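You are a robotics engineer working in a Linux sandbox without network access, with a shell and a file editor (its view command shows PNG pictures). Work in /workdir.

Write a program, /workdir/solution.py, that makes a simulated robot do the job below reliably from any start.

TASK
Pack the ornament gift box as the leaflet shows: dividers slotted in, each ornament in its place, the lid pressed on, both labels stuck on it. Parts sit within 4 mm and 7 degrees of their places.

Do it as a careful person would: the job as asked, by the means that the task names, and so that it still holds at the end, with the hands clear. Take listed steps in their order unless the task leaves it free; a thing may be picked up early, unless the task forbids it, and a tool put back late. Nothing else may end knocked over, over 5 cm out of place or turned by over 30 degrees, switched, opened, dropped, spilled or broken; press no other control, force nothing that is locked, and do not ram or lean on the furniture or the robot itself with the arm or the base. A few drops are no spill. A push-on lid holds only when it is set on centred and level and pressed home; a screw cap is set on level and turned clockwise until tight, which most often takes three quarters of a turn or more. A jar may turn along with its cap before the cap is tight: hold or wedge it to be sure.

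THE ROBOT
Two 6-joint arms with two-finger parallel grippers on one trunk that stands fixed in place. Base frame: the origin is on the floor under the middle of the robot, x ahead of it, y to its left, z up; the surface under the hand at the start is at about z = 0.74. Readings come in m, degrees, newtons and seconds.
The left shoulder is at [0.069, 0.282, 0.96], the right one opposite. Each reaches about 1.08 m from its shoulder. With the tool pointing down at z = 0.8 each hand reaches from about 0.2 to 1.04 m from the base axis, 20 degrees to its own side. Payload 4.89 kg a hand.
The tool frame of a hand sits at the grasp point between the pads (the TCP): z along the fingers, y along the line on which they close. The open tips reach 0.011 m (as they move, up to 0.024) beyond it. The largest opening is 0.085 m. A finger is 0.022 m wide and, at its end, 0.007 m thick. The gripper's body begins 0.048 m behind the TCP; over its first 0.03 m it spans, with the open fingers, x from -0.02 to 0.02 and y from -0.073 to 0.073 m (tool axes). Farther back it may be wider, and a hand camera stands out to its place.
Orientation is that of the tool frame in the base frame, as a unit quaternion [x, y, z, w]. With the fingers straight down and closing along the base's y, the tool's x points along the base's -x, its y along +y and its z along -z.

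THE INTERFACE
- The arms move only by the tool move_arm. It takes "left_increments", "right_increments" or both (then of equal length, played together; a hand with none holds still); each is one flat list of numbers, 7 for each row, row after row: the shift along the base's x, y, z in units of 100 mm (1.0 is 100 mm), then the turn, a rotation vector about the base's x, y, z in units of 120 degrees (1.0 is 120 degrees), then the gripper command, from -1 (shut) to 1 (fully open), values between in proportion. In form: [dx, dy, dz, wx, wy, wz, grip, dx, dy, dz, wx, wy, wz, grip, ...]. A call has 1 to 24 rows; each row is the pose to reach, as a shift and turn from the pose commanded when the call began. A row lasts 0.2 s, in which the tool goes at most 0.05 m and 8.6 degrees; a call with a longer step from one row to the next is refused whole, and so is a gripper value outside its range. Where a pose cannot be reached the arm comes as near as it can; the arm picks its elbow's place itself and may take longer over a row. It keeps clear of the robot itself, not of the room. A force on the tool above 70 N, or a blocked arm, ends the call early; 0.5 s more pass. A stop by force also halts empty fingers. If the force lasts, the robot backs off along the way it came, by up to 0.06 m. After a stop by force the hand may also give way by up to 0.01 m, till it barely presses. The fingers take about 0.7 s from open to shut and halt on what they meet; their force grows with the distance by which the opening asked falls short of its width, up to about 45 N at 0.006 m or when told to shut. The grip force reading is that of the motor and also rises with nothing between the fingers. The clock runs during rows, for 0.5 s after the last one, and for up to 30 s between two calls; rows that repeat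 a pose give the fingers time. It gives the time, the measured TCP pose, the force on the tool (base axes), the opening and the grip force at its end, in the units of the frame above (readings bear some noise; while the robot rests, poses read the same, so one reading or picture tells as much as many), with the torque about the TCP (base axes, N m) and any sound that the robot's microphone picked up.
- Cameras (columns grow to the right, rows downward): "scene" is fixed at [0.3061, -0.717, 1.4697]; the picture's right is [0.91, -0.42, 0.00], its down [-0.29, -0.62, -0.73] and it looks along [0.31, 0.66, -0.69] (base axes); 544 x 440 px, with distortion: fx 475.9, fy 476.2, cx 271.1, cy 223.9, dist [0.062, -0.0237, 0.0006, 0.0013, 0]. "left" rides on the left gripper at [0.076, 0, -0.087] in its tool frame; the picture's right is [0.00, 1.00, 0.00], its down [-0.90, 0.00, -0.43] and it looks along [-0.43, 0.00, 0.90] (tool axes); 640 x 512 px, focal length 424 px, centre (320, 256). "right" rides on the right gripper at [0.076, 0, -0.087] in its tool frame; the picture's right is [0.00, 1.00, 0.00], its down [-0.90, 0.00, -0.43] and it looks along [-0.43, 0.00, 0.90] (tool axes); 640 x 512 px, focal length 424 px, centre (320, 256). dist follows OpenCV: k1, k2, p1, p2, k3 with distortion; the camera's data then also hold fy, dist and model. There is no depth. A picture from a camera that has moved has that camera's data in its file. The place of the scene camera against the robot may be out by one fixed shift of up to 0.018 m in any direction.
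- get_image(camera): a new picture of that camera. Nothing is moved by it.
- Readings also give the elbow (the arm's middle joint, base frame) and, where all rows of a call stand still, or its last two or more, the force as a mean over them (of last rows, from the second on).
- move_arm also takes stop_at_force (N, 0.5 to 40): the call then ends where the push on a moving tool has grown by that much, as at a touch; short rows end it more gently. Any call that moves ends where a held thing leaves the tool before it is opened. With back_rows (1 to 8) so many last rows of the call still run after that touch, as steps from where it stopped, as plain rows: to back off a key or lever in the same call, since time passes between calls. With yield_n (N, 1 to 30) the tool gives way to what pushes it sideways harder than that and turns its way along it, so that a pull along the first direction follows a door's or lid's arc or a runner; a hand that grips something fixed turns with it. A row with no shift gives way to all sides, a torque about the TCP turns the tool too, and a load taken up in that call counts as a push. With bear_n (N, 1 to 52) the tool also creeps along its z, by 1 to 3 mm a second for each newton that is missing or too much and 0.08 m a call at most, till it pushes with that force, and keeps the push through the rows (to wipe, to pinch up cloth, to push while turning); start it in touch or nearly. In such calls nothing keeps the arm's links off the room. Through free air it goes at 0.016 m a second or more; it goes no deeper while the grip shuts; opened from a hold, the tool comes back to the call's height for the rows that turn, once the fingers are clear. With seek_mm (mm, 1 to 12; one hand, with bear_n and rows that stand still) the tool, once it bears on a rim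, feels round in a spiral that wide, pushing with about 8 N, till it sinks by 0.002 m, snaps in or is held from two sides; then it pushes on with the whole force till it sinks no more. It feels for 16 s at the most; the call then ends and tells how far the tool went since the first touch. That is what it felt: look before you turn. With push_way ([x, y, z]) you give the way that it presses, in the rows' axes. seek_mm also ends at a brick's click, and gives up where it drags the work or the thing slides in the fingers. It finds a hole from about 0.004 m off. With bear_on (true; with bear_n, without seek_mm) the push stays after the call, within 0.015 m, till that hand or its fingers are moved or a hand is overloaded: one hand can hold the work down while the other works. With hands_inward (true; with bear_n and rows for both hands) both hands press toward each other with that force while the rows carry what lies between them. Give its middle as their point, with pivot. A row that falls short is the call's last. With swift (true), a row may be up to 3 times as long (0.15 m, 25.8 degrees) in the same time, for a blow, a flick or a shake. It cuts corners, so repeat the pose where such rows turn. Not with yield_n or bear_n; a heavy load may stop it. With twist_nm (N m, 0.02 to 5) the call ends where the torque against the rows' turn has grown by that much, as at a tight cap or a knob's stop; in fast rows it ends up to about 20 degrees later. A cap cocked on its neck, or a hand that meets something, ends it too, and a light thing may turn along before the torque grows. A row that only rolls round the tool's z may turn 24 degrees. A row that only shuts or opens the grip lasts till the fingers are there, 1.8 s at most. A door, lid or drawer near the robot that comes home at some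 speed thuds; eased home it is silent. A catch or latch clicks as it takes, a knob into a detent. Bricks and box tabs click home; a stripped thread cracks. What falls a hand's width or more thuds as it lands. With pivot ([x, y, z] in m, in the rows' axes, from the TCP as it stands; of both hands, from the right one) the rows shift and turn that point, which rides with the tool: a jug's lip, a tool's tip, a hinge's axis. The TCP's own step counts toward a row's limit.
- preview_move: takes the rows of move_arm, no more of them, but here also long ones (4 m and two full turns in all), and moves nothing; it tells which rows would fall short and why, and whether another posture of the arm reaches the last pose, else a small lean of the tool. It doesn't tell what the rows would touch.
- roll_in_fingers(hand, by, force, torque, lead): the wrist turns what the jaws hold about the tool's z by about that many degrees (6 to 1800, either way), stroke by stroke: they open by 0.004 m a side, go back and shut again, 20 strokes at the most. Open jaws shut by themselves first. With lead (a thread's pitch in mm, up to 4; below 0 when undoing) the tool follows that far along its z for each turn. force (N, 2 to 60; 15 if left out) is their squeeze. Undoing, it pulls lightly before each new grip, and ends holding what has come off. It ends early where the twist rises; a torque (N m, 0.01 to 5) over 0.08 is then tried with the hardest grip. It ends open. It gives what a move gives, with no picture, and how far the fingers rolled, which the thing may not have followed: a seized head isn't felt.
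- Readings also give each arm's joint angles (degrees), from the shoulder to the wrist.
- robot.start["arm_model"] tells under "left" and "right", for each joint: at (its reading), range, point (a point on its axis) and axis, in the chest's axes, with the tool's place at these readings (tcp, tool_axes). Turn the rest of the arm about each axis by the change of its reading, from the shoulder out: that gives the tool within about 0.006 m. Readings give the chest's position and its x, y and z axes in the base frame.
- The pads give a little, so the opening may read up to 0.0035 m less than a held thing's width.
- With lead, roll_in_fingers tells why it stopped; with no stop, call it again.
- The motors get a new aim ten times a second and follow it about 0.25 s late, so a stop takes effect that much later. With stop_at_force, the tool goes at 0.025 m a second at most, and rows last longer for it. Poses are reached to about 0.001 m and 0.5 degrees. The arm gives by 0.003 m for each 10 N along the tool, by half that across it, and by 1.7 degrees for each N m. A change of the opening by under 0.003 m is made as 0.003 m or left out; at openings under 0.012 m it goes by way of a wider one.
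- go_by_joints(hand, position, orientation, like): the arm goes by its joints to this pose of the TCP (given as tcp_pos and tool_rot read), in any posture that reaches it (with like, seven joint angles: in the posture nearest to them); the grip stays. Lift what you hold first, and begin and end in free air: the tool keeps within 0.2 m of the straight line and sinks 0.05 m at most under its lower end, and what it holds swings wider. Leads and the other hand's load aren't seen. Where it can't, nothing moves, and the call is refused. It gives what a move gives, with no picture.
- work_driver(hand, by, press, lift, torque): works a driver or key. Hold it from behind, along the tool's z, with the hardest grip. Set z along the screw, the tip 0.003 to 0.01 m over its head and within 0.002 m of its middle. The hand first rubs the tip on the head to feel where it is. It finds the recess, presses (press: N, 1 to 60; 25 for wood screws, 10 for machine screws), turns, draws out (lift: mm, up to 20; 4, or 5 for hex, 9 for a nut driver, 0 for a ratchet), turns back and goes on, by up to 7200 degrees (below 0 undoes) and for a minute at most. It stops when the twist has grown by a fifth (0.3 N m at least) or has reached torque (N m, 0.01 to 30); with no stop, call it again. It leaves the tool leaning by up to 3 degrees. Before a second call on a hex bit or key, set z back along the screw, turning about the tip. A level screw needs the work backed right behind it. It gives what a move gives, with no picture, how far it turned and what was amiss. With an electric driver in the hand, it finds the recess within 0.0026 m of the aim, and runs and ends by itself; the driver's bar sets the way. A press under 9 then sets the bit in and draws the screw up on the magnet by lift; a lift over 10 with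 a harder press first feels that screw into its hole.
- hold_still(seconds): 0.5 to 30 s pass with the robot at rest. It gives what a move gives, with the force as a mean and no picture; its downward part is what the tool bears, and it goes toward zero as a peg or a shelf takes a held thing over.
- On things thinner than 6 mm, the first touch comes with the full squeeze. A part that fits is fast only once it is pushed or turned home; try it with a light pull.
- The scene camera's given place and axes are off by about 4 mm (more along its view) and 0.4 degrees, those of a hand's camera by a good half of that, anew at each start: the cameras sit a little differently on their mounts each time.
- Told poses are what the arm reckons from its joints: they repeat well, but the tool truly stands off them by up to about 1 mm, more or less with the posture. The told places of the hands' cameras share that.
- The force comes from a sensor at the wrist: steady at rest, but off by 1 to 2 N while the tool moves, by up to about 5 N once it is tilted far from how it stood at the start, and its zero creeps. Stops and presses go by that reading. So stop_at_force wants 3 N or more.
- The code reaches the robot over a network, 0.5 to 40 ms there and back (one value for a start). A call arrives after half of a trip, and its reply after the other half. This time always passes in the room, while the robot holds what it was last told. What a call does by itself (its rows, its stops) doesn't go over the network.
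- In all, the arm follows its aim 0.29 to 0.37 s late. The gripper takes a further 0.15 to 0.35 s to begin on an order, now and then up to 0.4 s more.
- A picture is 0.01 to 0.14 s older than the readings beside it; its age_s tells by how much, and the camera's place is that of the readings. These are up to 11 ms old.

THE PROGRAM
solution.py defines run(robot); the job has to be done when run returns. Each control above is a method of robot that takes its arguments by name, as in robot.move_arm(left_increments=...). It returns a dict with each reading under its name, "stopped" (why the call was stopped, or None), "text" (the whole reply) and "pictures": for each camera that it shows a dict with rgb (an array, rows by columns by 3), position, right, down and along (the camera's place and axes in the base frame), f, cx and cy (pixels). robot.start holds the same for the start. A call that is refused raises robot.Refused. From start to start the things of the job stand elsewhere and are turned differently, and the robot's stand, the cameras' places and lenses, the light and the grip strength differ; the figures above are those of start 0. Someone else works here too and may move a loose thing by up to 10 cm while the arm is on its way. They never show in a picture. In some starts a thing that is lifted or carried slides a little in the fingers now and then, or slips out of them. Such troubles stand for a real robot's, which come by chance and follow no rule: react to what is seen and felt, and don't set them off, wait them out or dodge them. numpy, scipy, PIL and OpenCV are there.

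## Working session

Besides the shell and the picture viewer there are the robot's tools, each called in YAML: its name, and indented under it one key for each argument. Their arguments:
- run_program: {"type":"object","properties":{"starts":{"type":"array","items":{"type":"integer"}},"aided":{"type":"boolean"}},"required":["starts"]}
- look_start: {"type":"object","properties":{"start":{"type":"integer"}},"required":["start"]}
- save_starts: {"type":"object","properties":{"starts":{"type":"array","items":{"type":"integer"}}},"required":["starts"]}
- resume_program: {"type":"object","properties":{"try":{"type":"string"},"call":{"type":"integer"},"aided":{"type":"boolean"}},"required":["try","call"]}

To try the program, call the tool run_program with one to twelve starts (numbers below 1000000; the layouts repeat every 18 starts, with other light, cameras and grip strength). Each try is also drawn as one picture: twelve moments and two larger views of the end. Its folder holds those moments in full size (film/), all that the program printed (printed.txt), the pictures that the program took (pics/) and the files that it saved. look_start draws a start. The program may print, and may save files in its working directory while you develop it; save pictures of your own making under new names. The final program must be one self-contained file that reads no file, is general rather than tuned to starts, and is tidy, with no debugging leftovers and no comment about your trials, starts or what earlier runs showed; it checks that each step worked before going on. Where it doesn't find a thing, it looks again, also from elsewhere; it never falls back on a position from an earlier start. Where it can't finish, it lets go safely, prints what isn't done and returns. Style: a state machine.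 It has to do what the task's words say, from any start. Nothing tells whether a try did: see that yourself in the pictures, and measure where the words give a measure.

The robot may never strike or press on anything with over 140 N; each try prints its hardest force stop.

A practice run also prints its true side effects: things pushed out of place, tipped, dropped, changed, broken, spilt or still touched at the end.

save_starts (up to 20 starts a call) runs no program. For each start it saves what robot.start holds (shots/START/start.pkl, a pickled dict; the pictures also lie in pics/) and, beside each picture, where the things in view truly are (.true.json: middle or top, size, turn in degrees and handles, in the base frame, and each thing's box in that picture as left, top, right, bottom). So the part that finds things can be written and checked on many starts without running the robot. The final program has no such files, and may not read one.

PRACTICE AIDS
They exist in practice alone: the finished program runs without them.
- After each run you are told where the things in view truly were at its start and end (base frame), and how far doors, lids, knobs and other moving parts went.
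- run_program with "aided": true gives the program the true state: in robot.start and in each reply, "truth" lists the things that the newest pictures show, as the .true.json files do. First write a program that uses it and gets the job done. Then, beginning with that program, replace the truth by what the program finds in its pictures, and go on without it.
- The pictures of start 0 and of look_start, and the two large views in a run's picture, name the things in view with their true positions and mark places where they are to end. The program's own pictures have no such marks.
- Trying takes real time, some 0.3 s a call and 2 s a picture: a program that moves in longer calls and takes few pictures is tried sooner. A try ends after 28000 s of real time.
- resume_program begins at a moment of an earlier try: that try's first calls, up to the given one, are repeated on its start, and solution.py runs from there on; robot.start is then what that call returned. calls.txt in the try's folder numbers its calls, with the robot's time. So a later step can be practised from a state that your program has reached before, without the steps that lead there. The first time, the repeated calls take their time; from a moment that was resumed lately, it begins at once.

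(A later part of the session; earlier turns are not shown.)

```bash
cd /workdir && cat src/55_ornament.py
```

```text
@dataclass
class Push:
    """A push across a cell, in millimetres: with the back of the shut fingers, or with one pad of the open hand."""
    start: float            # y of the pushing face, as far back as the walls allow
    end: float
    height: float = 3.0     # of the finger tip over the tray's floor
    opening: float = 0.0
    lean: float = 0.0


@dataclass
class Way:
    """How one kind of ornament is handled, in millimetres. The cells leave no room for the fingers
    round its place, so it is set down beside it and pushed, or let go from a little higher.
    As they let go, the fingers may each spring some 3 mm wider than they are told to."""
    width: float            # between the pads
    squeeze: float          # the opening asked for
    release: float
    depth: float            # of the finger tips beyond its middle
    along: tuple            # places along it where it can be gripped
    down_y: float           # where it is set down
    drop: float = 0.0
    push: Push = None


WAYS = {
    "cone": Way(29.6, 26.6, 32, 5, (-4,), 32, push=Push(51.5, 39.3)),
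    "yarn": Way(31, 23, 37, 4, (0,), 33.5, push=Push(51.5, 40.8)),
    "gold": Way(35, 32, 37, 4.5, (0,), 60.3, drop=28),
    "red": Way(35, 32, 37, 4.5, (0,), 60.3, drop=28),
    "cinnamon": Way(28, 24, 31, 5, (0, 15, -15, 28, -28), 46.3, push=Push(30.5, 47.9)),
    "sprig": Way(25, 22, 31.5, 4.5, (0, -12, 12), 31.3, drop=16, push=Push(45, 34.7, 21, 65, 12)),
}
CAP_TILT = 48.5       # a little less than in the leaflet: the cap's weight rolls the ball on


class Ornament(Step):
    """Puts one ornament of a kind in its place: x, y (mm) and yaw in the tray."""
    vital = False

    def __init__(self, bench, name, kind, x, y, yaw):
        super().__init__(bench, name)
        self.kind, self.shape, self.way = kind, SHAPES[kind], WAYS[kind]
        self.place_in_tray = (x * MM, y * MM, self.shape.rest, yaw)
        self.thing = self.view = None
        self.cap = self.berries = None      # the directions of a bauble's cap, and of berries that are not on top
        self.doubted = None     # a place that the slanting look did not confirm, so it is looked at from above again
        self.lying = None       # where it is thought to lie in its cell
        self.home = None        # where in the tray a bauble is to stay: rolling it nearer would turn its cap too far
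        self.remedy = self.pushed_to = None

    # ---- finding it

    def measure(self, views, frame, any_way=False, **plays):
        """Its frame near a rough one; None if nothing fits there."""
        turns = {"cone": np.arange(0, 360, 45), "sprig": (0, 180)}.get(self.kind, (0,)) if any_way else (0,)
        share, frame = max((fit_ornament(views, self.kind, frame.moved((0, 0, t)), **plays) for t in turns),
                           key=lambda fit: fit[0])
        if self.kind == "sprig":
            berries, by_berries = match_berries(views, frame)
            frame = by_berries if berries > 0.6 else frame
        return frame if share > 0.5 else None

    def find(self):
        bench = self.bench
        likely = [t for t in bench.things if t.kind == self.kind
                  or (SHAPES[t.kind].colour == self.shape.colour and t.blur > 0.3)]
        if not likely:
            return State.SEARCH
        wanted = min(likely, key=lambda t: (t.kind != self.kind) + length(t.frame.pos - bench.tray.pos))
        bench.things.remove(wanted)
        self.view = bench.look_at(wanted.frame.pos)
        bench.note(self.view)
        near = [t for t in bench.things if t.kind == self.kind and length(t.frame.pos - wanted.frame.pos) < 0.04]
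        if not near:
            return State.FIND
        self.thing = min(near, key=lambda t: t.blur + length(t.frame.pos - wanted.frame.pos))
        start = self.view.on_level(self.view.project(self.thing.frame.pos), TABLE + 0.002 + self.shape.rest)
        frame = self.measure([self.view], Frame(start, self.thing.frame.yaw), True, z_play=0.3)
        if frame is None:
            bench.things.remove(self.thing)
            return State.FIND
        self.thing.frame = frame
        self.berries = berry_side(self.view, frame) if self.kind == "sprig" else None
        if self.berries is not None:
            return State.TURN_UP
        if self.move and self.is_near_place(frame):
            self.lying, self.pushed_to, self.cap = frame, None, None
            return State.CHECK
        self.cap = self.look_for_cap() if self.kind in BAUBLES else None
        return State.PICK

    def is_near_place(self, frame):
        """Whether it has fallen into its cell in such a way that it can be brought to its place there."""
        along, across, turned = self.error(frame)
        set_down = self.way.down_y - abs(self.place_in_tray[1]) / MM
        return abs(along) < 8 and abs(across - set_down / 2) < abs(set_down) / 2 + 5 and abs(turned) < 15

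    def look_for_cap(self):
        """The direction of a bauble's cap: seen from above or else from the sides. None if it does not show."""
        bench, arm, views, centre = self.bench, self.bench.arm, [self.view], self.thing.frame.pos

        def look_from(yaws, slant):
            """Adds a picture from that side. False if there is none, or if the ball is hidden in it."""
            nonlocal centre
            pose = next(bench.viewpoints(arm, centre, 0.17, slant, yaws), None)
            if not (pose and self.can_go(arm, pose)):
                return False
            bench.travel(arm, pose, rest=2)
            view = arm.look()
            if share_on([view], [view.colours[self.shape.colour]], centre + 0.8 * self.shape.points) < 0.5:
                return False
            views.append(view)
            centre = (self.measure(views, self.thing.frame, z_play=3) or self.thing.frame).pos
            return True

        def confirmed_cap():
            """A cap that the last picture shows near the ball's edge counts only if a square look shows it too."""
            cap = find_cap(views[-1], self.kind, centre)
            if cap is None or squareness(views[-1], centre, cap) > 0.77:
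                return cap
            look_from(bearing(-cap) + span(30, 15), min(np.degrees(np.arccos(cap[2])), 63))
            return find_cap(max(views, key=lambda view: squareness(view, centre, cap)), self.kind, centre)

        found, low = confirmed_cap(), (0.0, None)
        for yaw in arm.outward(centre) + np.array([0, 80, 155, -155, -80]):
            if found is None and low[0] < 0.2 and look_from(yaw + span(15, 15), 63):
                found, low = confirmed_cap(), find_low_cap(views, centre)
        return low[1] if found is None and low[0] > 0.06 else found

    # ---- choosing a grip

    def holding(self, twist, lean=(0.0, 0.0, 0.0), along=0.0, depth=None):
        depth = self.way.depth if depth is None else depth
        return Hold(tips_at((along * MM, 0.0, 0.0), twist, lean, self.way.width * MM).backed(-depth * MM))

    def upright_grips(self, arm, frame, cap):
        """Picks after which the hand can put it straight down in the tray, each with its hold."""
        if cap is not None:
            first = np.cross(cap, (1.0, 0.01, 0.0) if cap[2] > 0.99 else UP)
            for angle, twist in itertools.product(range(0, 360, 15), (0, 180)):
                across = turn(cap * angle) @ first / length(first)
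                hold = self.holding(twist)
                axes = np.column_stack([np.cross(across, cap), across, cap]) @ turn([0.0, -CAP_TILT, 0.0])
                pick = pose_from(frame.pos + axes @ hold.tool.pos, axes @ hold.tool.axes, 0.0)
                if length(pick.lean) < 58 and abs(across[2]) < 0.3:
                    yield arm.unwound(pick), hold
        else:
            for along, twist in itertools.product(self.way.along, (0, 180)):
                hold = self.holding(twist, along=along)
                for yaw in range(0, 360, 15) if self.kind in BALLS else (0,):
                    yield hold.pose(arm, frame.moved((0, 0, yaw))), hold

    def openings(self):
        return 2 * self.shape.half[1] + np.array([0.016, 0.008])

    def set_down(self, turned=0.0):
        x, y, z, yaw = self.place_in_tray
        return self.bench.in_tray((x, np.sign(y) * self.way.down_y * MM, z + self.way.drop * MM, yaw + turned))

    def plan_direct(self, frame, cap):
        bench = self.bench
        clutter = bench.clutter(self.thing, max(TABLE, frame.pos[2] - self.shape.rest))
        for arm in bench.nearer_first(frame.pos):
            room, moves, ends = bench.room(arm), [], {}
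            blocks = np.vstack([room, clutter])
            for (pick, hold), turned in itertools.product(self.upright_grips(arm, frame, cap),
                                                          (0, 180) if self.kind == "cinnamon" else (0,)):
                put = hold.pose(arm, self.set_down(turned))
                key = tuple(np.r_[put.pos, put.yaw].round(4))
                if key not in ends:
                    around = [put.shifted(y * heading(put.yaw + 90)) for y in (-0.035, 0.035)]
                    ends[key] = bench.is_free(arm, around + [put.at_height(CRUISE)], 0.03, room)
                for opening in self.openings() if ends[key] else ():
                    gap = self.grasp_gap(arm, pick, opening, self.way.width * MM, blocks)
                    if gap >= 0:
                        turns = abs(pick.yaw - arm.outward(pick.pos)) + abs(put.yaw - arm.outward(put.pos))
                        cost = 0.00002 * turns + 0.3 * abs(hold.tool.pos[0]) - opening - min(gap, 0.006)
                        moves.append((cost, len(moves), Move(arm, pick, opening, hold, turn=turned), put))
                        break
            for _, _, move, put in sorted(moves)[:6]:
                if self.can_go(arm, move.pick.backed(0.05), put.at_height(CRUISE)):
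                    return move
        return None

    def any_grips(self):
        """All grips with which it can be moved, the plainest first: the hold as the fingers come down and as they
        have closed, the opening that this takes in addition, and how far a finger may give way on the table."""
        leans = [np.zeros(3)] + [size * heading(way) for size in (12, 22, 32, 40, 48) for way in range(0, 360, 30)]
        twists = range(0, 360, 30) if self.kind in BALLS else (0, 180)
        styles = (0, 7, 0), (0, 4, 0), (0, 0, 0), (25, 3, 0), (-25, 3, 0), (45, 2, 0), (-45, 2, 0), (0, -1, 5.5)
        for skew, depth, give in styles:
            for lean, along, twist in itertools.product(leans, self.way.along, twists):
                if not ((skew or depth > 4) and self.kind in BALLS):
                    yield (self.holding(twist + skew, lean, along, depth),
                           self.holding(twist, lean @ spin(skew), along, depth),
                           0.036 * np.tan(np.radians(abs(skew))), give * MM)

    def plan_aside(self):
        """A move to a free place on the table; if it can be, one from where it can be taken straight to the tray."""
        bench, frame, width = self.bench, self.thing.frame, self.way.width * MM
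        clutter = bench.clutter(self.thing, max(TABLE, frame.pos[2] - self.shape.rest))
        spots = bench.free_spots()
        spots = spots[:3] + spots[3::max(1, len(spots) // 8)]
        arms = [(arm, np.vstack([bench.room(arm), clutter]), np.vstack([bench.room(arm), bench.clutter(self.thing)]))
                for arm in bench.nearer_first(frame.pos)]
        halfway = None
        for (taking, hold, wider, give), (arm, here, there) in itertools.product(self.any_grips(), arms):
            pick = taking.pose(arm, frame)
            holds = [self.holding(0, (pitch, 0.0, 0.0)) for pitch in (0, 18, -45)] if self.kind in BALLS else [hold]
            if self.cap is not None:
                least = 0.35 if halfway else min(0.35, self.cap[2] - 0.03)
                holds = [held for held in holds if held.tool.axes[2] @ pick.axes.T @ self.cap > least]
            fitting = (opening for opening in self.openings() + wider
                       if self.grasp_gap(arm, pick.backed(give), opening, width, here) >= 0)
            opening = holds and arm.joints(pick) and next(fitting, None)
            if not opening or not self.can_go(arm, pick.backed(0.05)):
                continue
            for held, spot, yaw in itertools.product(holds, spots, span(135, 45)):
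                aside = Frame(spot + self.shape.rest * UP, arm.outward(spot) + yaw - held.tool.yaw)
                put = held.pose(arm, aside)
                cap = None if self.cap is None else put.axes @ pick.axes.T @ self.cap
                if (self.grasp_gap(arm, put.backed(1.2 * give), self.way.release * MM + 0.004, width, there) >= 0
                        and self.can_go(arm, pick.backed(0.05), put.backed(0.05))):
                    halfway = halfway or Move(arm, pick, opening, held, aside)
                    if cap is not None and cap[2] < 0.35:
                        break
                    if self.plan_direct(aside, cap):
                        return Move(arm, pick, opening, held, aside)
        return halfway

    # ---- moving it

    def pick(self):
        planned = self.thing.frame
        cap_hidden = self.kind in BAUBLES and self.cap is None and self.visits[State.SET_ASIDE] < 3
        move = (self.berries is None and not cap_hidden and self.plan_direct(planned, self.cap)) or self.plan_aside()
        if move is None:
            return State.MAKE_ROOM
        self.move = move
        view = self.hover()
        frame = self.measure([self.view, view], planned, z_play=3) or planned
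        again = self.measure([view], frame, z_play=0.01)
        moved = again is None or length(again.pos - frame.pos) > 0.003 or length(flat(frame.pos - planned.pos)) > 0.005
        if moved and (self.doubted is None or length(planned.pos - self.doubted) > 0.002):
            self.doubted = planned.pos
            self.bench.note(view)
            return State.FIND
        frame = Frame(frame.pos, planned.yaw) if self.kind in BALLS else frame
        move.pick = Hold.of(planned, move.pick).pose(move.arm, frame)
        reach = self.shape.half[0] - self.shape.half[1]
        self.come_down()
        self.take(self.way.squeeze * MM, (0.018, 0.04), np.linspace((-reach, 0, 0), (reach, 0, 0), 5), 0.02)
        self.bench.things.remove(self.thing)
        self.lift()
        return State.SET_ASIDE if move.aside else State.PLACE

    def roll(self, frame, shift, yaws):
        """Rolls it by a level shift, under finger tips at one of these yaws. False if the arms cannot do it."""
        top = frame.pos + self.shape.rest * UP - shift / 2
        hold_tray = self.bench.is_over_tray(frame.pos) and self.kind not in BALLS
        return any(self.drag(top, yaw, 2 * shift, hold_tray, self.thing) for yaw in yaws)

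    def make_room(self):
        frame, reach = self.thing.frame, self.shape.half[0] - self.shape.half[1]
        spine = frame.place(corners((-reach / 2, reach / 2), (0,), (0,)))
        body = frame.place(self.shape.points[::5])
        for shift in self.roomy_shifts(body, spine, self.bench.clutter(self.thing), 0.021)[:12]:
            if self.roll(frame, shift, bearing(shift) + np.array([0, 90])):
                self.thing.frame = replace(frame, pos=frame.pos + shift)
                return State.FIND
        raise Trouble("no arm can take it")

    def turn_up(self):
        """Rolls a sprig's berries to the top; where there is no room for that, it is set aside first."""
        frame, shift = self.thing.frame, -0.019 * self.berries
        rolled_to = np.c_[frame.place(self.shape.points) + shift, np.zeros(len(self.shape.points))]
        has_room = self.bench.is_over_tray(frame.pos) or clearance(self.bench.clutter(self.thing)[1:], rolled_to) > 0
        return State.FIND if has_room and self.roll(frame, shift, [bearing(shift)]) else State.PICK

    def set_aside(self):
        bench, move, arm = self.bench, self.move, self.move.arm
        put = move.hold.pose(arm, move.aside)
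        bench.travel(arm, put.raised(0.035))
        if not arm.holds:
            raise Trouble("it has slipped out of the fingers")
        arm.touch(put, 4)
        arm.grip(self.way.release * MM + 0.004)
        arm.go(put.backed(0.05), step=0.012, rest=0)
        bench.things.append(Thing(self.kind, move.aside))
        return State.FIND

    def place(self):
        move, arm = self.move, self.move.arm
        if move.aside:
            return State.SET_ASIDE
        view = self.show_tray(move.hold.pose(arm, self.set_down(move.turn)).at_height(CRUISE - 0.02))
        expected = move.hold.frame(arm.actual)
        share, frame = fit_ornament([view], self.kind, expected, yaw_play=0.3, z_play=0.01)
        slide = expected.local(frame.pos)[0]
        if share > 0.8 and abs(slide) > 0.005 and self.kind not in BAUBLES:
            move.hold = Hold.of(Frame(expected.place((slide, 0, 0)), expected.yaw), arm.actual)
        put = move.hold.pose(arm, self.set_down(move.turn))
        arm.go(put.at_height(RIM + 0.045), rest=0)
        return self.lower(put)

    def lower(self, put):
        """Sets it down in its cell and draws the hand out."""
        arm = self.move.arm
        if arm.touch(put, 4) and arm.pose.pos[2] > put.pos[2] + (0.005 if self.way.drop else 0.012):
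            raise Trouble("it met something on the way down")
        arm.grip(self.way.release * MM)
        arm.go(put.at_height(RIM + 0.04), step=0.008, rest=0)
        self.lying, self.pushed_to = self.set_down().moved((0, 0, 0, -self.way.drop)), None
        return State.CHECK

    # ---- bringing it to its exact place

    def error(self, frame):
        """How far a frame is from its place: along the cell and outward (mm), and turned (degrees)."""
        goal = self.bench.in_tray(self.place_in_tray)
        along, across, _ = (frame.pos - goal.pos) @ spin(self.bench.tray.yaw) / MM
        turned = 0.0 if self.kind in BALLS else wrap(frame.yaw - goal.yaw, 180 if self.kind == "cinnamon" else 360)
        return along, across * np.sign(self.place_in_tray[1]), turned

    def see_in_cell(self, arm=None):
        """Measures the tray anew, and then its frame where it is thought to lie; None if it is not there."""
        bench = self.bench
        for _ in range(4):
            view = bench.look_at(self.lying.pos + 0.3 * flat(bench.tray.pos - self.lying.pos), 0.25, arm)
            before = bench.tray
            if bench.track_tray(view):
                break
            bench.refind_tray(bench.arm)
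            self.lying = Frame(bench.tray.place(before.local(self.lying.pos)),
                               self.lying.yaw + bench.tray.yaw - before.yaw)
        else:
            raise Trouble("the tray cannot be measured")
        bench.note(view)
        frame = self.measure([view], self.lying, z_play=0.01)
        if (frame is None or length(frame.pos - self.lying.pos) > 0.02
                or (self.kind == "sprig" and berry_side(view, frame) is not None)):
            return None
        return frame

    def check(self):
        bench = self.bench
        frame = self.lying = self.lying and self.see_in_cell(self.move.arm)
        if frame is None:
            return State.FIND
        bench.things = [t for t in bench.things if SHAPES[t.kind].colour != self.shape.colour
                        or (np.abs(frame.local(t.frame.pos)) > self.shape.half)[:2].any()]
        along, across, turned = self.error(frame)
        self.remedy = self.choose_remedy(along, across, turned)
        if self.remedy:
            return State.CORRECT
        bench.packed.append((self.kind, self.place_in_tray))
        distance, goal = np.hypot(along, across), bench.in_tray(self.place_in_tray).pos
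        near = goal + (frame.pos - goal) * 2 / max(distance, 2)
        self.home = bench.tray.local(near if distance < 4.5 else self.set_down().pos)
        self.judge(distance, turned)
        return State.DONE

    def behind(self, across):
        """How much farther from its place it lies than where it is set down, in millimetres."""
        push = self.way.push
        return (across + abs(self.place_in_tray[1]) / MM - self.way.down_y) * np.sign(push.start - push.end)

    def choose_remedy(self, along, across, turned):
        """The method that mends these errors; None if they are small, or if nothing more can be done."""
        push, tries = self.way.push, self.visits[State.CORRECT]
        if push is None or tries > 8:
            return None
        room_for_fingers = not self.way.drop and -3 < self.behind(across) < 13
        if room_for_fingers and (self.behind(across) > 3 or abs(along) > 2.2 or abs(turned) > 6) and tries < 6:
            return self.shift
        if across * np.sign(push.start - push.end) > 1.8:
            return self.push
        if self.kind in BALLS and np.hypot(along, across) > 3 and tries < 5:
            return self.roll_back
        return None

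    def correct(self):
        return self.remedy()

    def roll_back(self):
        """Rolls a ball that has gone astray under the push back to where it was set down."""
        shift = flat(self.set_down().pos - self.lying.pos)
        if not self.roll(self.lying, shift, [self.bench.tray.yaw + 90]):
            raise Trouble("no arm can roll it")
        self.lying, self.pushed_to = replace(self.lying, pos=self.lying.pos + shift), None
        return State.CHECK

    def shift(self):
        """Takes it again where it lies and sets it down in line with its place."""
        move, arm = self.move, self.move.arm
        _, across, turned = self.error(self.lying)
        move.hold = self.holding(round(move.hold.tool.yaw / 180) * 180, along=min(self.way.along, key=abs))
        put = move.hold.pose(arm, self.set_down(move.turn))
        offset = self.bench.tray.local(self.lying.pos) - self.bench.tray.local(self.set_down().pos)
        pick = replace(put, yaw=put.yaw + turned).shifted(
            self.bench.tray.axes @ (offset * (1, self.behind(across) > 0, 0)))
        self.bench.travel(arm, pick.at_height(RIM + 0.04), opening=self.way.release * MM, rest=3)
        if arm.touch(pick, 5) and arm.pose.pos[2] > pick.pos[2] + 0.004:
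            raise Trouble("the fingers met something beside it")
        arm.squeeze(self.way.squeeze * MM, arm.pose)
        arm.go(pick.raised(0.003), put.raised(0.003), step=0.002)
        return self.lower(put)

    def push(self):
        """Pushes it across its cell, at a slant if it is off line; a further push makes up what is still missing."""
        arm, push = self.move.arm, self.way.push
        x, y, _, yaw = self.place_in_tray
        direction, (along, across, _) = np.sign(push.end - push.start), self.error(self.lying)
        end = push.end if self.pushed_to is None else self.pushed_to - across
        start = push.start + 1.5 * direction * min(self.visits[State.RECOVER], 2)
        if not push.opening:
            start = direction * max(direction * start, direction * (end + across) - 3)
        meets = np.clip(end + across, *sorted((start, end)))
        remaining = np.sign(along) * max(abs(along) - 0.4 * abs(across), 0.0)
        outward = np.sign(y) * heading(self.bench.tray.yaw + 90)

        def pose(face, off_line):
            at = self.bench.in_tray((x + (off_line + self.way.along[0] * np.cos(np.radians(yaw))) * MM,
                                     np.sign(y) * face * MM, push.height * MM, 0))
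            down = self.move.hold.tool.yaw + self.set_down(self.move.turn).yaw
            hand = arm.unwound(tips_at(at.pos, down, push.lean * direction * outward, push.opening * MM))
            sideways = hand.axes[:, 1] * np.sign(hand.axes[:, 1] @ outward) * direction
            return hand.shifted(sideways * MM * (push.opening / 2 if push.opening else -13))

        first, last = pose(start, along), pose(end - direction, remaining)
        self.bench.travel(arm, first.backed(0.045), opening=push.opening * MM, rest=4)
        if arm.touch(first, 5) and arm.pose.pos[2] > first.pos[2] + 0.004:
            raise Trouble("the fingers met something beside it")
        arm.go(pose(meets, along), pose(end, remaining), step=0.001)
        arm.go(last, last.backed(0.05), step=0.012, rest=0)
        self.lying, self.pushed_to = self.lying.moved((*(-across * outward[:2]), 0)), end
        return State.CHECK

    def recover(self):
        """What has slipped out is first looked for under the hand."""
        arm = self.bench.arm
        slipped, below = arm.load is not None and not arm.holds, at_height(arm.actual.pos, TABLE + self.shape.rest)
        state = super().recover()
        if slipped:
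            self.lying = None
            with suppress(Trouble):
                self.bench.note(self.bench.look_at(below, 0.32))
        return state


class Straighten(Step):
    """Rolls a bauble back that has rolled away, as it landed or while the rest was packed."""
    vital = False

    def __init__(self, bench, bauble):
        super().__init__(bench, f"straightening {bauble.name}")
        self.bauble = bauble

    def find(self):
        bench, bauble = self.bench, self.bauble
        if (bauble.kind, bauble.place_in_tray) not in bench.packed:
            return State.DONE
        bauble.lying, bauble.flaw = bench.in_tray(bauble.place_in_tray), None
        return State.CHECK

    def way_back(self):
        return flat(self.bench.tray.place(self.bauble.home) - self.bauble.lying.pos)

    def check(self):
        bench, bauble = self.bench, self.bauble
        bauble.lying = bauble.lying and bauble.see_in_cell(bauble.move.arm)
        if bauble.lying is None:
            bench.packed.remove((bauble.kind, bauble.place_in_tray))
            bauble.over = False
            return State.WAIT
        distance = length(bauble.error(bauble.lying))
        if (length(self.way_back()) > 0.0018 or distance > 3) and self.visits[State.CORRECT] < 3:
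            return State.CORRECT
        self.flaw = "its cap may point the wrong way" if bauble.cap is None else None
        self.judge(distance, 0.0)
        return State.DONE

    def correct(self):
        if not self.bauble.roll(self.bauble.lying, self.way_back(), [self.bench.tray.yaw + 90]):
            raise Trouble("no arm can roll it")
        return State.CHECK
```

```bash
cd /workdir && cat src/40_bench.py src/27_ornaments.py
```

```text
# ------------------------------------------------------------------ the workplace

CRUISE = 0.88
OPEN = 0.085
WORLD = Frame(np.zeros(3), 0.0)


def block(frame, middle, half, rounding=0.0, rise=0.0):
    """An obstacle: a box with rounded edges, its +x end raised by `rise` degrees."""
    return np.r_[frame.place(middle), (spin(frame.yaw) @ turn([0.0, -rise, 0.0])).ravel(), half, rounding]


def clearance(blocks, spheres):
    """The least gap between some blocks and some spheres."""
    if spheres is None:
        return -np.inf
    local = (spheres[:, :3] - blocks[:, None, :3]) @ blocks[:, 3:12].reshape(-1, 3, 3)
    beyond = np.abs(local) - blocks[:, None, 12:15]
    distance = np.linalg.norm(np.maximum(beyond, 0), axis=-1) + np.minimum(beyond.max(-1), 0)
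    return float((distance - blocks[:, 15:] - spheres[:, 3]).min())


class Bench:
    """The two arms and all that is known of the table."""
    SURVEY = [("right", 0.55, -0.36), ("left", 0.48, 0.3), ("left", 0.86, 0.3),
              ("right", 0.88, -0.36), ("right", 0.82, -0.03), ("right", 0.48, -0.03)]
    # Heights at which to cross the table, each with how far the hand is drawn in on the way up.
    WAYS_UP = [(CRUISE, 0), (CRUISE, 0.03), (CRUISE, 0.07), (0.95, 0), (0.95, 0.1), (1.03, 0.18)]

    def __init__(self, robot):
        self.arms = {name: Arm(robot, name) for name in ("left", "right")}
        self.arm = self.arms["right"]       # the one at work
        self.arm.partner, self.arms["left"].partner = self.arms["left"], self.arm
        self.tray = self.rack = self.leaflet = self.dispenser = self.lid = self.left_wall = None
        self.racked = list(RACK)
        self.slotted = []                   # half length and place of the dividers in the tray
        self.things = []                    # ornaments that are not packed
        self.packed = []                    # places in the tray that are filled
        self.views = []                     # of the last survey
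        self.surveys = 0
        self.label_turn = None              # which way round the labels go on

    # ---- obstacles

    def leaflet_block(self):
        return block(self.leaflet, LEAFLET_RISE / 2 + (0.05, 0, -0.031), (0.157, 0.212, 0.06), rise=58.3)

    def room(self, arm, other_at=None):
        """The tall obstacles for an arm; the other arm is parked unless its pose is given."""
        other = arm.partner
        spheres = other.spheres(other_at or other.park, 0.0)
        return np.array([block(WORLD, (0.0, 0, 0.4), (0.15, 0.6, 0.41)), self.leaflet_block(),
                         block(WORLD, (0.6, self.left_wall + 0.5, 1), (1, 0.5, 1)),
                         block(self.leaflet, (0.7, 0, 0), (0.5, 1, 1))]
                        + [block(WORLD, s[:3], (0, 0, 0), s[3]) for s in spheres if s[3] > 0.01])

    def boxes(self, but=None):
        """Frame, middle and half sizes of the rack, the tray's floor and walls, and the dividers that stand in them."""
        rack = [(self.rack, (0, 0, -0.035), (0.053, 0.044, 0.007))]
        rack += [(self.rack, (0, slot[1], -0.018), (slot[0], 0.0015, 0.018)) for slot in self.racked if slot is not but]
        tray = [(self.tray, (0, 0, -0.042), (0.112, 0.082, 0.001))]
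        tray += [(self.tray, (x, 0, -0.022), (0.0015, 0.082, 0.022)) for x in (-0.1105, 0.1105)]
        tray += [(self.tray, (0, y, -0.022), (0.112, 0.0015, 0.022)) for y in (-0.0805, 0.0805)]
        tray += [(self.in_tray(place), (0, 0, -0.018), (half, 0.0015, 0.018)) for half, place in self.slotted]
        return rack * (but is not self.rack) + tray * (but is not self.tray)

    def clutter(self, but=None, level=TABLE):
        """The table, taken to be at that level, and the low things on it."""
        blocks = [block(WORLD, (0.6, 0, level - 0.101), (1, 1, 0.1)),
                  block(self.dispenser, (-0.012, 0, -0.02), (0.04, 0.06, 0.02))]
        blocks += [block(*box) for box in self.boxes(but)]
        if self.lid and self.lid is not but:
            blocks += [block(self.lid, (0, 0, -0.015), (0.114, 0.084, 0.015)),
                       block(self.lid, (0, 0, 0), (0, 0, 0), 0.024)]
        for thing in self.things + [Thing(kind, self.in_tray(place)) for kind, place in self.packed]:
            half_length, radius = SHAPES[thing.kind].half[:2]
            core = 0.0 if thing.kind in BALLS else max(half_length - 0.75 * radius, 0.0)
            if thing is not but:
                blocks.append(block(thing.frame, (0, 0, 0), (core, 0, 0), radius))
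        return np.array(blocks)

    def is_over_tray(self, point, margin=0.0):
        return bool((np.abs(self.tray.local(point)[:2]) < np.add((0.112, 0.082), margin)).all())

    def in_tray(self, place):
        """The frame at (x, y, height over the tray's floor, yaw) of the tray."""
        return Frame(at_height(self.tray.place((place[0], place[1], 0.0)), FLOOR + place[2]), self.tray.yaw + place[3])

    # ---- moving

    def route(self, arm, goal, blocks, start=None):
        """Poses that take an arm clear over the table to a goal; None if there are none."""
        start = start or arm.pose

        def gap(pose):
            return clearance(blocks, arm.spheres(pose, arm.asked))

        def is_free(a, b):
            return all(gap(pose) >= least for pose in steps_between(a, b, 0.025, 15))

        def ways_up(pose):
            raised = [pose.at_height(max(pose.pos[2], z)).shifted(-pull * heading(arm.outward(pose.pos)))
                      for z, pull in self.WAYS_UP]
            return (top for top in raised if is_free(pose, top))

        least = min(0.0, gap(goal), max(gap(start), -0.05)) - MM
        if least == -np.inf:
            return None
        for via in ([], [arm.park.at_height(0.98).shifted((0.1, -0.1 * arm.side, 0))]):
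            for first in ways_up(start):
                for last in ways_up(goal):
                    path = [first, *via, last]
                    if all(is_free(a, b) for a, b in zip(path, path[1:])):
                        return path + [goal]
        return None

    def make_way(self, arm):
        """Parks the other arm."""
        other = arm.partner
        if length(other.pose.pos - other.park.pos) > 0.01:
            self.travel(other, other.park, arm.pose)

    def travel(self, arm, goal, other_at=None, **options):
        """Takes an arm to a pose, after parking the other one unless that stays at `other_at`."""
        if other_at is None:
            self.make_way(arm)
        self.arm = arm
        path = self.route(arm, goal, np.vstack([self.room(arm, other_at), self.clutter()]))
        if path is None:
            raise Trouble(f"the {arm.name} arm has no free way")
        arm.go(*path, **options)

    def is_free(self, arm, poses, opening, blocks):
        return all(clearance(blocks, arm.spheres(pose, opening)) >= 0 for pose in poses)

    def nearer_first(self, point):
        return sorted(self.arms.values(), key=lambda arm: length(arm.base - point) - 0.1 * (arm is self.arm))

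    # ---- looking

    def viewpoints(self, arm, point, distance, slant=0.0, yaws=None):
        """Free poses from which an arm sees a point; first those that look down at it with that slant."""
        blocks = np.vstack([self.room(arm), self.clutter()])
        yaws = arm.outward(point) + span(150, 30) if yaws is None else yaws
        choices = [(abs(25 + pitch - slant) + 0.06 * abs(yaw - arm.pose.yaw), yaw, pitch)
                   for yaw in yaws for pitch in (-22, -10, 0, 12, 25, 38)]
        for _, yaw, pitch in sorted(choices):
            pose = arm.unwound(aimed(point, yaw, distance, pitch * heading(yaw)))
            if self.is_free(arm, [pose], OPEN, blocks):
                yield pose

    def look_at(self, point, distance=0.22, arm=None, **options):
        """A close picture of a point, taken with an empty hand."""
        for arm in [arm] if arm else self.nearer_first(point):
            for pose in self.viewpoints(arm, point, distance, **options):
                if self.route(arm, pose, self.room(arm)):
                    self.travel(arm, pose, opening=OPEN, rest=2)
                    return arm.look()
        raise Trouble("no arm can look there")

    def look_round(self, point, turned=0.0):
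        """Slanting pictures of a point from four sides, as far as the arms can go."""
        arm, views = self.nearer_first(point)[0], []
        for yaw in arm.outward(point) + wrap(turned, 90) / 2 + np.array([-135, -45, 45, 135]):
            with suppress(Trouble):
                views.append(self.look_at(point, 0.32, arm, slant=28, yaws=yaw + span(30, 15)))
        return views

    def survey(self):
        """Pictures of the whole table from high up, each time from somewhat other places."""
        shift = 0.05 * heading(140 * self.surveys) * (self.surveys > 0)
        views = {name: [] for name in self.arms}
        for arm in (self.arm, self.arm.partner):
            if self.rack:
                self.travel(arm, arm.park, arm.partner.pose)
            arm.go(arm.pose.at_height(max(arm.pose.pos[2], 1.08)), opening=0.0 if self.surveys % 2 else OPEN)
        for (name, x, y), (next_name, *_) in zip(self.SURVEY, self.SURVEY[1:] + self.SURVEY[1:2]):
            arm, target = self.arms[name], (x, y, TABLE) + shift * (1, 0.4, 0)
            poses = [aimed(target, 0.0, 0.48, (lean, 0.0, 0.0)) for lean in range(-20, 20, 4)]
            arm.go(next(pose for pose in poses if arm.joints(pose.raised(0.01))), rest=2)
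            views[name].append(arm.look())
            if name != next_name:
                arm.go(arm.park)
        for name, arm in self.arms.items():
            arm.grey = table_grey(views[name]) if arm.grey is None else arm.grey
            for view in views[name]:
                view.grey = arm.grey
        self.views = views["right"] + views["left"]
        self.surveys += 1

    def is_on_table(self, pos, view):
        """Not if what is seen there is printed on the leaflet or off the table."""
        sight = np.c_[np.linspace(view.pos, pos, 40), np.zeros(40)]
        return (clearance(self.leaflet_block()[None], sight) > 0 and pos[1] < self.left_wall
                and -0.62 < self.leaflet.local(pos)[0] < 0.2)

    def is_ornament(self, thing, view):
        """Not if it is the lid's bow or already packed."""
        pos = thing.frame.pos
        taken = [self.in_tray(place).pos for _, place in self.packed]
        taken += [view.on_level(view.project(self.lid.pos + 0.012 * UP), pos[2])] if self.lid else []
        return self.is_on_table(pos, view) and all(length(flat(pos - p)) > 0.02 for p in taken)

    def note(self, view):
        """Brings the list of ornaments up to date with a picture."""
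        spotted = [thing for thing in spot_ornaments(view) if self.is_ornament(thing, view)]

        def same(a, b):
            reach = SHAPES[a.kind].half[0] * (0.8 if max(a.blur, b.blur) > 1 else 0.3) + 0.012
            return SHAPES[a.kind].colour == SHAPES[b.kind].colour and length(flat(a.frame.pos - b.frame.pos)) < reach

        for old in list(self.things):
            new = next((thing for thing in spotted if same(old, thing)), None)
            if new and new.blur > old.blur + 0.1:
                spotted.remove(new)
            elif new or (view.sees(old.extent()).all() and length(view.pos - old.frame.pos) < old.blur + 0.1):
                self.things.remove(old)
        self.things += spotted

    def track_tray(self, *views, reach=0.005):
        """Measures the tray anew; False unless the pictures show it about where it was."""
        _, frame = home_in(views, TRAY_FINE, self.tray, reach, 400 * reach)
        share, frame = fit_outline(views, TRAY_FINE, frame, both_ways=True)
        if share > 0.3:
            self.tray = frame
        return share > 0.3

    def measure_tray(self, arm):
        """Measures the tray from straight above, with an empty hand."""
        if not self.track_tray(self.look_at(self.tray.pos, 0.28, arm, slant=10)):
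            self.refind_tray(arm)

    def refind_tray(self, arm):
        """Looks for the tray round its last place, with whatever the hand holds."""
        views = []
        for pose in itertools.islice(self.viewpoints(arm, self.tray.pos, 0.36, slant=15), 0, 8, 4):
            self.travel(arm, pose, rest=2)
            views.append(arm.look())
        spots = self.tray.pos + corners(span(0.14, 0.01), span(0.14, 0.01), (0.0,))
        score, frame = scan(views, TRAY_ROUGH, spots, self.tray.yaw + span(85, 5), 0.01)
        share, frame = fit_outline(views, TRAY_FINE, home_in(views, TRAY_FINE, frame, 0.004, 2.0)[1])
        if score + share < 0.5:
            raise Trouble("the tray is not to be seen")
        self.tray = frame

    def free_spots(self):
        """Bare places on the table where a thing can be put down for a while."""
        nearest = max(0.34, self.leaflet.pos[0] - 0.52)
        spots = corners(np.arange(nearest, 0.85, 0.03), np.arange(-0.4, 0.4, 0.03), (TABLE,))
        around = corners(span(0.045, 0.015), span(0.045, 0.015), (0.0,))
        blocks = np.vstack([self.clutter()[1:], self.leaflet_block()])
        bare = []
        for spot in spots:
            kraft = [v.lookup(v.colours["kraft"], v.project(spot + around)).mean()
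                     for v in self.views if v.sees(spot + around).all()]
            gap = clearance(blocks, np.r_[spot + 0.015 * UP, 0.0][None])
            if kraft and min(kraft) < 0.03 and gap > 0.065:
                bare.append((length(spot - self.tray.pos) - 4 * min(gap, 0.1), tuple(spot)))
        return [np.array(spot) for _, spot in sorted(bare)]


# ------------------------------------------------------------------ seeing ornaments

@dataclass
class Shape:
    """An ornament as a body of revolution about its own x, lying on its side."""
    colour: str
    profile: list          # (place along x, radius) in millimetres
    rest: float            # height of its middle over what it lies on
    rough: bool = None     # tells it from the other round thing of its colour
    gaps: float = 0.0      # size of the gaps between its coloured parts

    @cached_property
    def points(self):
        angles = np.radians(np.arange(0, 360, 10))
        return MM * np.array([(s, r * np.cos(a), r * np.sin(a)) for s, r in self.profile for a in angles])

    @property
    def half(self):
        return self.points.max(0)


def ball(radius):
    return [(radius * np.cos(a), radius * np.sin(a)) for a in np.radians(np.arange(0, 181, 10))]


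SHAPES = {
    "red": Shape("red", ball(17.5), 0.0175, False),
    "gold": Shape("gold", ball(17.5), 0.0175, False),
    "yarn": Shape("red", ball(16.5), 0.016, True),
    "cone": Shape("gold", [(-19.5, 6), (-14.5, 13), (-6.5, 15.5), (1.5, 14), (10.5, 9), (17.5, 2)],
                  0.0148, True, 0.008),
    "cinnamon": Shape("brown", [(-50, 13), (50, 13)], 0.012, gaps=0.011),
    "sprig": Shape("green", [(-48, 5), (-36, 12), (0, 14), (28, 13), (40, 5)], 0.014, gaps=0.007),
    "bow": Shape("red", ball(22.5), 0.04, True, 0.006),
}
BERRIES = MM * np.array([(-19.3, 3.4, 11), (-1.5, 4.2, 11), (5.1, -7.3, 11), (17.8, 3.2, 11), (24.3, 3.5, 11)])
SPECKS = {"brown": 0.003, "gold": 0.0013}       # size of the stray bits of these colours on the tray
BAUBLES = ("red", "gold")
BALLS = BAUBLES + ("yarn",)


@dataclass(eq=False)
class Thing:
    kind: str
    frame: Frame
    blur: float = 1.0      # the less, the better it was seen

    def extent(self):
        """Points round its outline."""
        half = SHAPES[self.kind].half
        return self.frame.place(corners((-half[0], 0, half[0]), (-half[1], half[1]), (0.0,)))


def disc(size):
    return cv2.getStructuringElement(cv2.MORPH_ELLIPSE, (int(size) | 1,) * 2)


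def solid(view, shape, point):
    """The mask of a shape's colour, with its gaps filled as is right for a thing at that point."""
    mask = view.colours[shape.colour].astype(np.uint8)
    if shape.colour in SPECKS:
        mask = cv2.morphologyEx(mask, cv2.MORPH_OPEN, disc(SPECKS[shape.colour] * view.scale(point)))
    return cv2.morphologyEx(mask, cv2.MORPH_CLOSE, disc(max(shape.gaps, 0.002) * view.scale(point)))


def is_rough(view, point):
    """Whether a round thing shows dark gaps all over."""
    offsets = 0.011 * view.scale(point) * np.dstack(np.meshgrid(*[span(1, 0.05)] * 2))
    patch = cv2.GaussianBlur(np.log(view.sample(view.rgb[..., 0], view.project(point) + offsets) + 10), (0, 0), 1)
    return np.median(cv2.morphologyEx(patch, cv2.MORPH_BLACKHAT, disc(9))) > 0.01


def stencil(shape, yaw, cell):
    """A kernel that gives the share of a shape that is coloured, less half that of its surround."""
    offsets = span(shape.half[0] + 0.012, cell)
    local = np.dstack([*np.meshgrid(offsets, offsets, indexing="ij"), np.zeros((len(offsets),) * 2)]) @ spin(yaw)
    places, radii = MM * np.array(sorted(shape.profile)).T
    inside = np.abs(local[..., 1]) < np.interp(local[..., 0], places, radii, left=-1, right=-1) - MM
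    margin, around = (cv2.dilate(inside.astype(np.uint8), disc(2 * w / cell)) > 0 for w in (0.005, 0.01))
    around &= ~margin
    return (inside / inside.sum() - 0.5 * around / around.sum()).astype(np.float32)


def spot_ornaments(view, level=TABLE + 0.017, cell=0.002):
    """All that looks like an ornament in a picture, the plainest first."""
    rows, columns = view.clear.shape
    covered = view.on_level(corners((0, columns), (0, rows), (0,))[:, :2], level)
    low, high = np.maximum(covered.min(0)[:2], (0.15, -0.75)), np.minimum(covered.max(0)[:2], (1.3, 0.8))
    xs, ys = np.arange(low[0], high[0], cell), np.arange(low[1], high[1], cell)
    grid = np.dstack([*np.meshgrid(xs, ys, indexing="ij"), np.full((len(xs), len(ys)), level)])
    pixels = view.project(grid)
    seen, found = view.lookup(view.clear, pixels), []
    for kind, shape in SHAPES.items():
        mask = solid(view, shape, view.on_level(view.centre, level)).astype(np.float32)
        plan = view.sample(mask, pixels) * seen
        yaws = np.arange(0, 180, 7.5) if shape.half[0] > 0.03 else [0.0]
        scores = np.array([cv2.filter2D(plan, -1, stencil(shape, yaw, cell)) for yaw in yaws])
        best = scores.max(0)
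        for i, j in np.argwhere((best > 0.5) & (best == cv2.dilate(best, disc(0.02 / cell)))):
            if shape.rough is None or shape.rough == is_rough(view, grid[i, j]):
                found.append((best[i, j], Thing(kind, Frame(grid[i, j], float(yaws[scores[:, i, j].argmax()])))))
    things = []
    for _, thing in sorted(found, key=lambda f: -f[0]):
        if all((np.abs(t.frame.local(thing.frame.pos)) > SHAPES[t.kind].half + 0.006).any() for t in things):
            thing.blur = length(view.pos - thing.frame.pos) + (not view.sees(thing.extent()).all())
            things.append(thing)
    return things


def depth_outside(mask):
    """For each pixel, how far it lies outside the mask; negative inside."""
    outside, inside = (cv2.distanceTransform(m, cv2.DIST_L2, cv2.DIST_MASK_PRECISE) for m in (1 - mask, mask))
    return cv2.GaussianBlur(np.where(mask > 0, 0.5 - inside, outside - 0.5), (0, 0), 1)


def silhouette(view, points, count=90):
    """Points at even steps along the outline that a convex body shows."""
    pixels = view.project(points)
    ring = cv2.convexHull(pixels.astype(np.float32), returnPoints=False)[:, 0]
    ring = np.r_[ring, ring[0]]
    run = np.r_[0, np.cumsum(np.linalg.norm(np.diff(pixels[ring], axis=0), axis=1))]
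    steps = np.linspace(0, run[-1], count, endpoint=False)
    return np.column_stack([np.interp(steps, run, values) for values in points[ring].T])


def fit_ornament(views, kind, frame, yaw_play=50.0, z_play=1.0):
    """Fits an ornament's silhouette: the share of it that agrees, and its frame.
    The plays tell by how many degrees and millimetres the given frame may be out."""
    shape, start, change = SHAPES[kind], frame, np.zeros(5)
    maps = [depth_outside(solid(view, shape, frame.pos)) / (MM * view.scale(frame.pos)) for view in views]
    stiffness = np.repeat([0.02, 0.02, 1 / yaw_play, 1 / z_play, 2.0], 8) / 8 ** 0.5
    for loss, scale in (("soft_l1", 2.0), ("soft_l1", 1.0), ("cauchy", 1.0), ("cauchy", 1.0)):
        rims = [silhouette(view, frame.place(shape.points)) for view in views]
        rims = [frame.local(rim[view.sees(rim)]) for view, rim in zip(views, rims)]

        def errors(x):
            moved = start.moved(x[:4])
            parts = [map_coordinates(m, v.project(moved.place(rim)).T[::-1], order=1, mode="nearest") - x[4]
                     for v, m, rim in zip(views, maps, rims)]
            return np.concatenate(parts + [stiffness * np.repeat(x, 8)])

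        result = least_squares(errors, change, loss=loss, f_scale=scale, ftol=1e-3)
        change, frame = result.x, start.moved(result.x[:4])
    misses = np.abs(result.fun[:-len(stiffness)])
    filled = share_on(views, [depths < 0 for depths in maps], frame.place(0.6 * shape.points))
    return filled * (misses < 1 + shape.gaps / 0.005).sum() / max(len(misses), 30), frame


def match_berries(views, frame):
    """The share of a sprig's berries that show where they should, and the frame in which they do."""
    maps = [cv2.GaussianBlur(v.colours["red"].astype(np.float32), (0, 0), 0.0015 * v.scale(frame.pos)) for v in views]
    best = (0.0, frame)
    for reach, step, yaws in ((0.012, 0.0015, np.r_[span(12, 3), 180 + span(12, 3)]), (0.002, 0.0005, span(3, 0.5))):
        heights = span(reach / 3, step) if len(views) > 1 else (0.0,)
        spots = best[1].pos + corners(span(reach, step), span(reach, step), heights)
        for yaw in best[1].yaw + yaws:
            berries = spots[:, None] + BERRIES @ spin(yaw).T
            score = np.mean([v.sample(m, v.project(berries)).mean(1) for v, m in zip(views, maps)], 0)
            if score.max() > best[0]:
                best = (float(score.max()), Frame(spots[score.argmax()], float(yaw)))
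    return best


def berry_side(view, frame):
    """The level direction in which a sprig's berries point; None if they are on top."""
    if match_berries([view], frame)[0] > 0.65:
        return None
    spots = corners(span(0.03, MM), span(0.018, MM), (0.005,))
    red = view.lookup(view.colours["red"], view.project(frame.place(spots)))
    return heading(frame.yaw + (90 if spots[red, 1].sum() > 0 else -90))


def sphere_points(count=3000):
    heights, angles = np.linspace(-1, 1, count), np.arange(count) * np.pi * (3 - 5 ** 0.5)
    return np.column_stack([np.sqrt(1 - heights ** 2) * wave(angles) for wave in (np.cos, np.sin)] + [heights])


def squareness(view, centre, ways):
    """The cosine between some directions from a point and that to the camera."""
    return ways @ (view.pos - centre) / length(view.pos - centre)


def find_cap(view, kind, centre):
    """The direction from a bauble's middle to its cap; None unless the cap shows in front of the ball."""
    ways = sphere_points()
    ways = ways[squareness(view, centre, ways) > 0.45]
    bare = view.colours["silver"] & ~view.colours[SHAPES[kind].colour]
    spot = disc(0.0085 * view.scale(centre)).astype(np.float32)
    shares = cv2.filter2D(bare.astype(np.float32), -1, spot / spot.sum())
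    score = view.lookup(shares, view.project(centre + 0.019 * ways))
    score *= view.lookup(bare, view.project(centre + 0.0175 * ways))
    if score.max() < 0.55:
        return None
    way = ways[score > score.max() - 0.05].mean(0)
    return way / length(way)


def find_low_cap(views, centre):
    """The score and direction of a cap on the underside, where it stands out light against the ball's shadow."""
    ways = sphere_points()
    ways = ways[(ways[:, 2] > -0.68) & (ways[:, 2] < -0.4)]
    score = -0.1 * (ways[:, 2] + 0.65)
    for view in views:
        sight = (view.pos - centre) / length(view.pos - centre)
        radial = ways - np.outer(ways @ sight, sight)
        radial /= np.linalg.norm(radial, axis=1, keepdims=True)

        def lightness(radius, angles):
            points = [centre + radius * radial @ turn(angle * sight) for angle in angles]
            return np.log(view.sample(view.smooth, view.project(points)).mean(-1) + 10)

        cap = lightness(0.0192, span(8, 4))
        beside = np.minimum(*lightness(0.0192, (-21, 21)))
        bump = np.minimum(cap - lightness(0.023, span(8, 4)), cap - beside).clip(0, 0.3).mean(0)
        score += (bump - 0.02) * np.interp(np.abs(ways @ sight - 0.1), (0.4, 0.65), (1, 0))
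    return score.max(), ways[score.argmax()]
```

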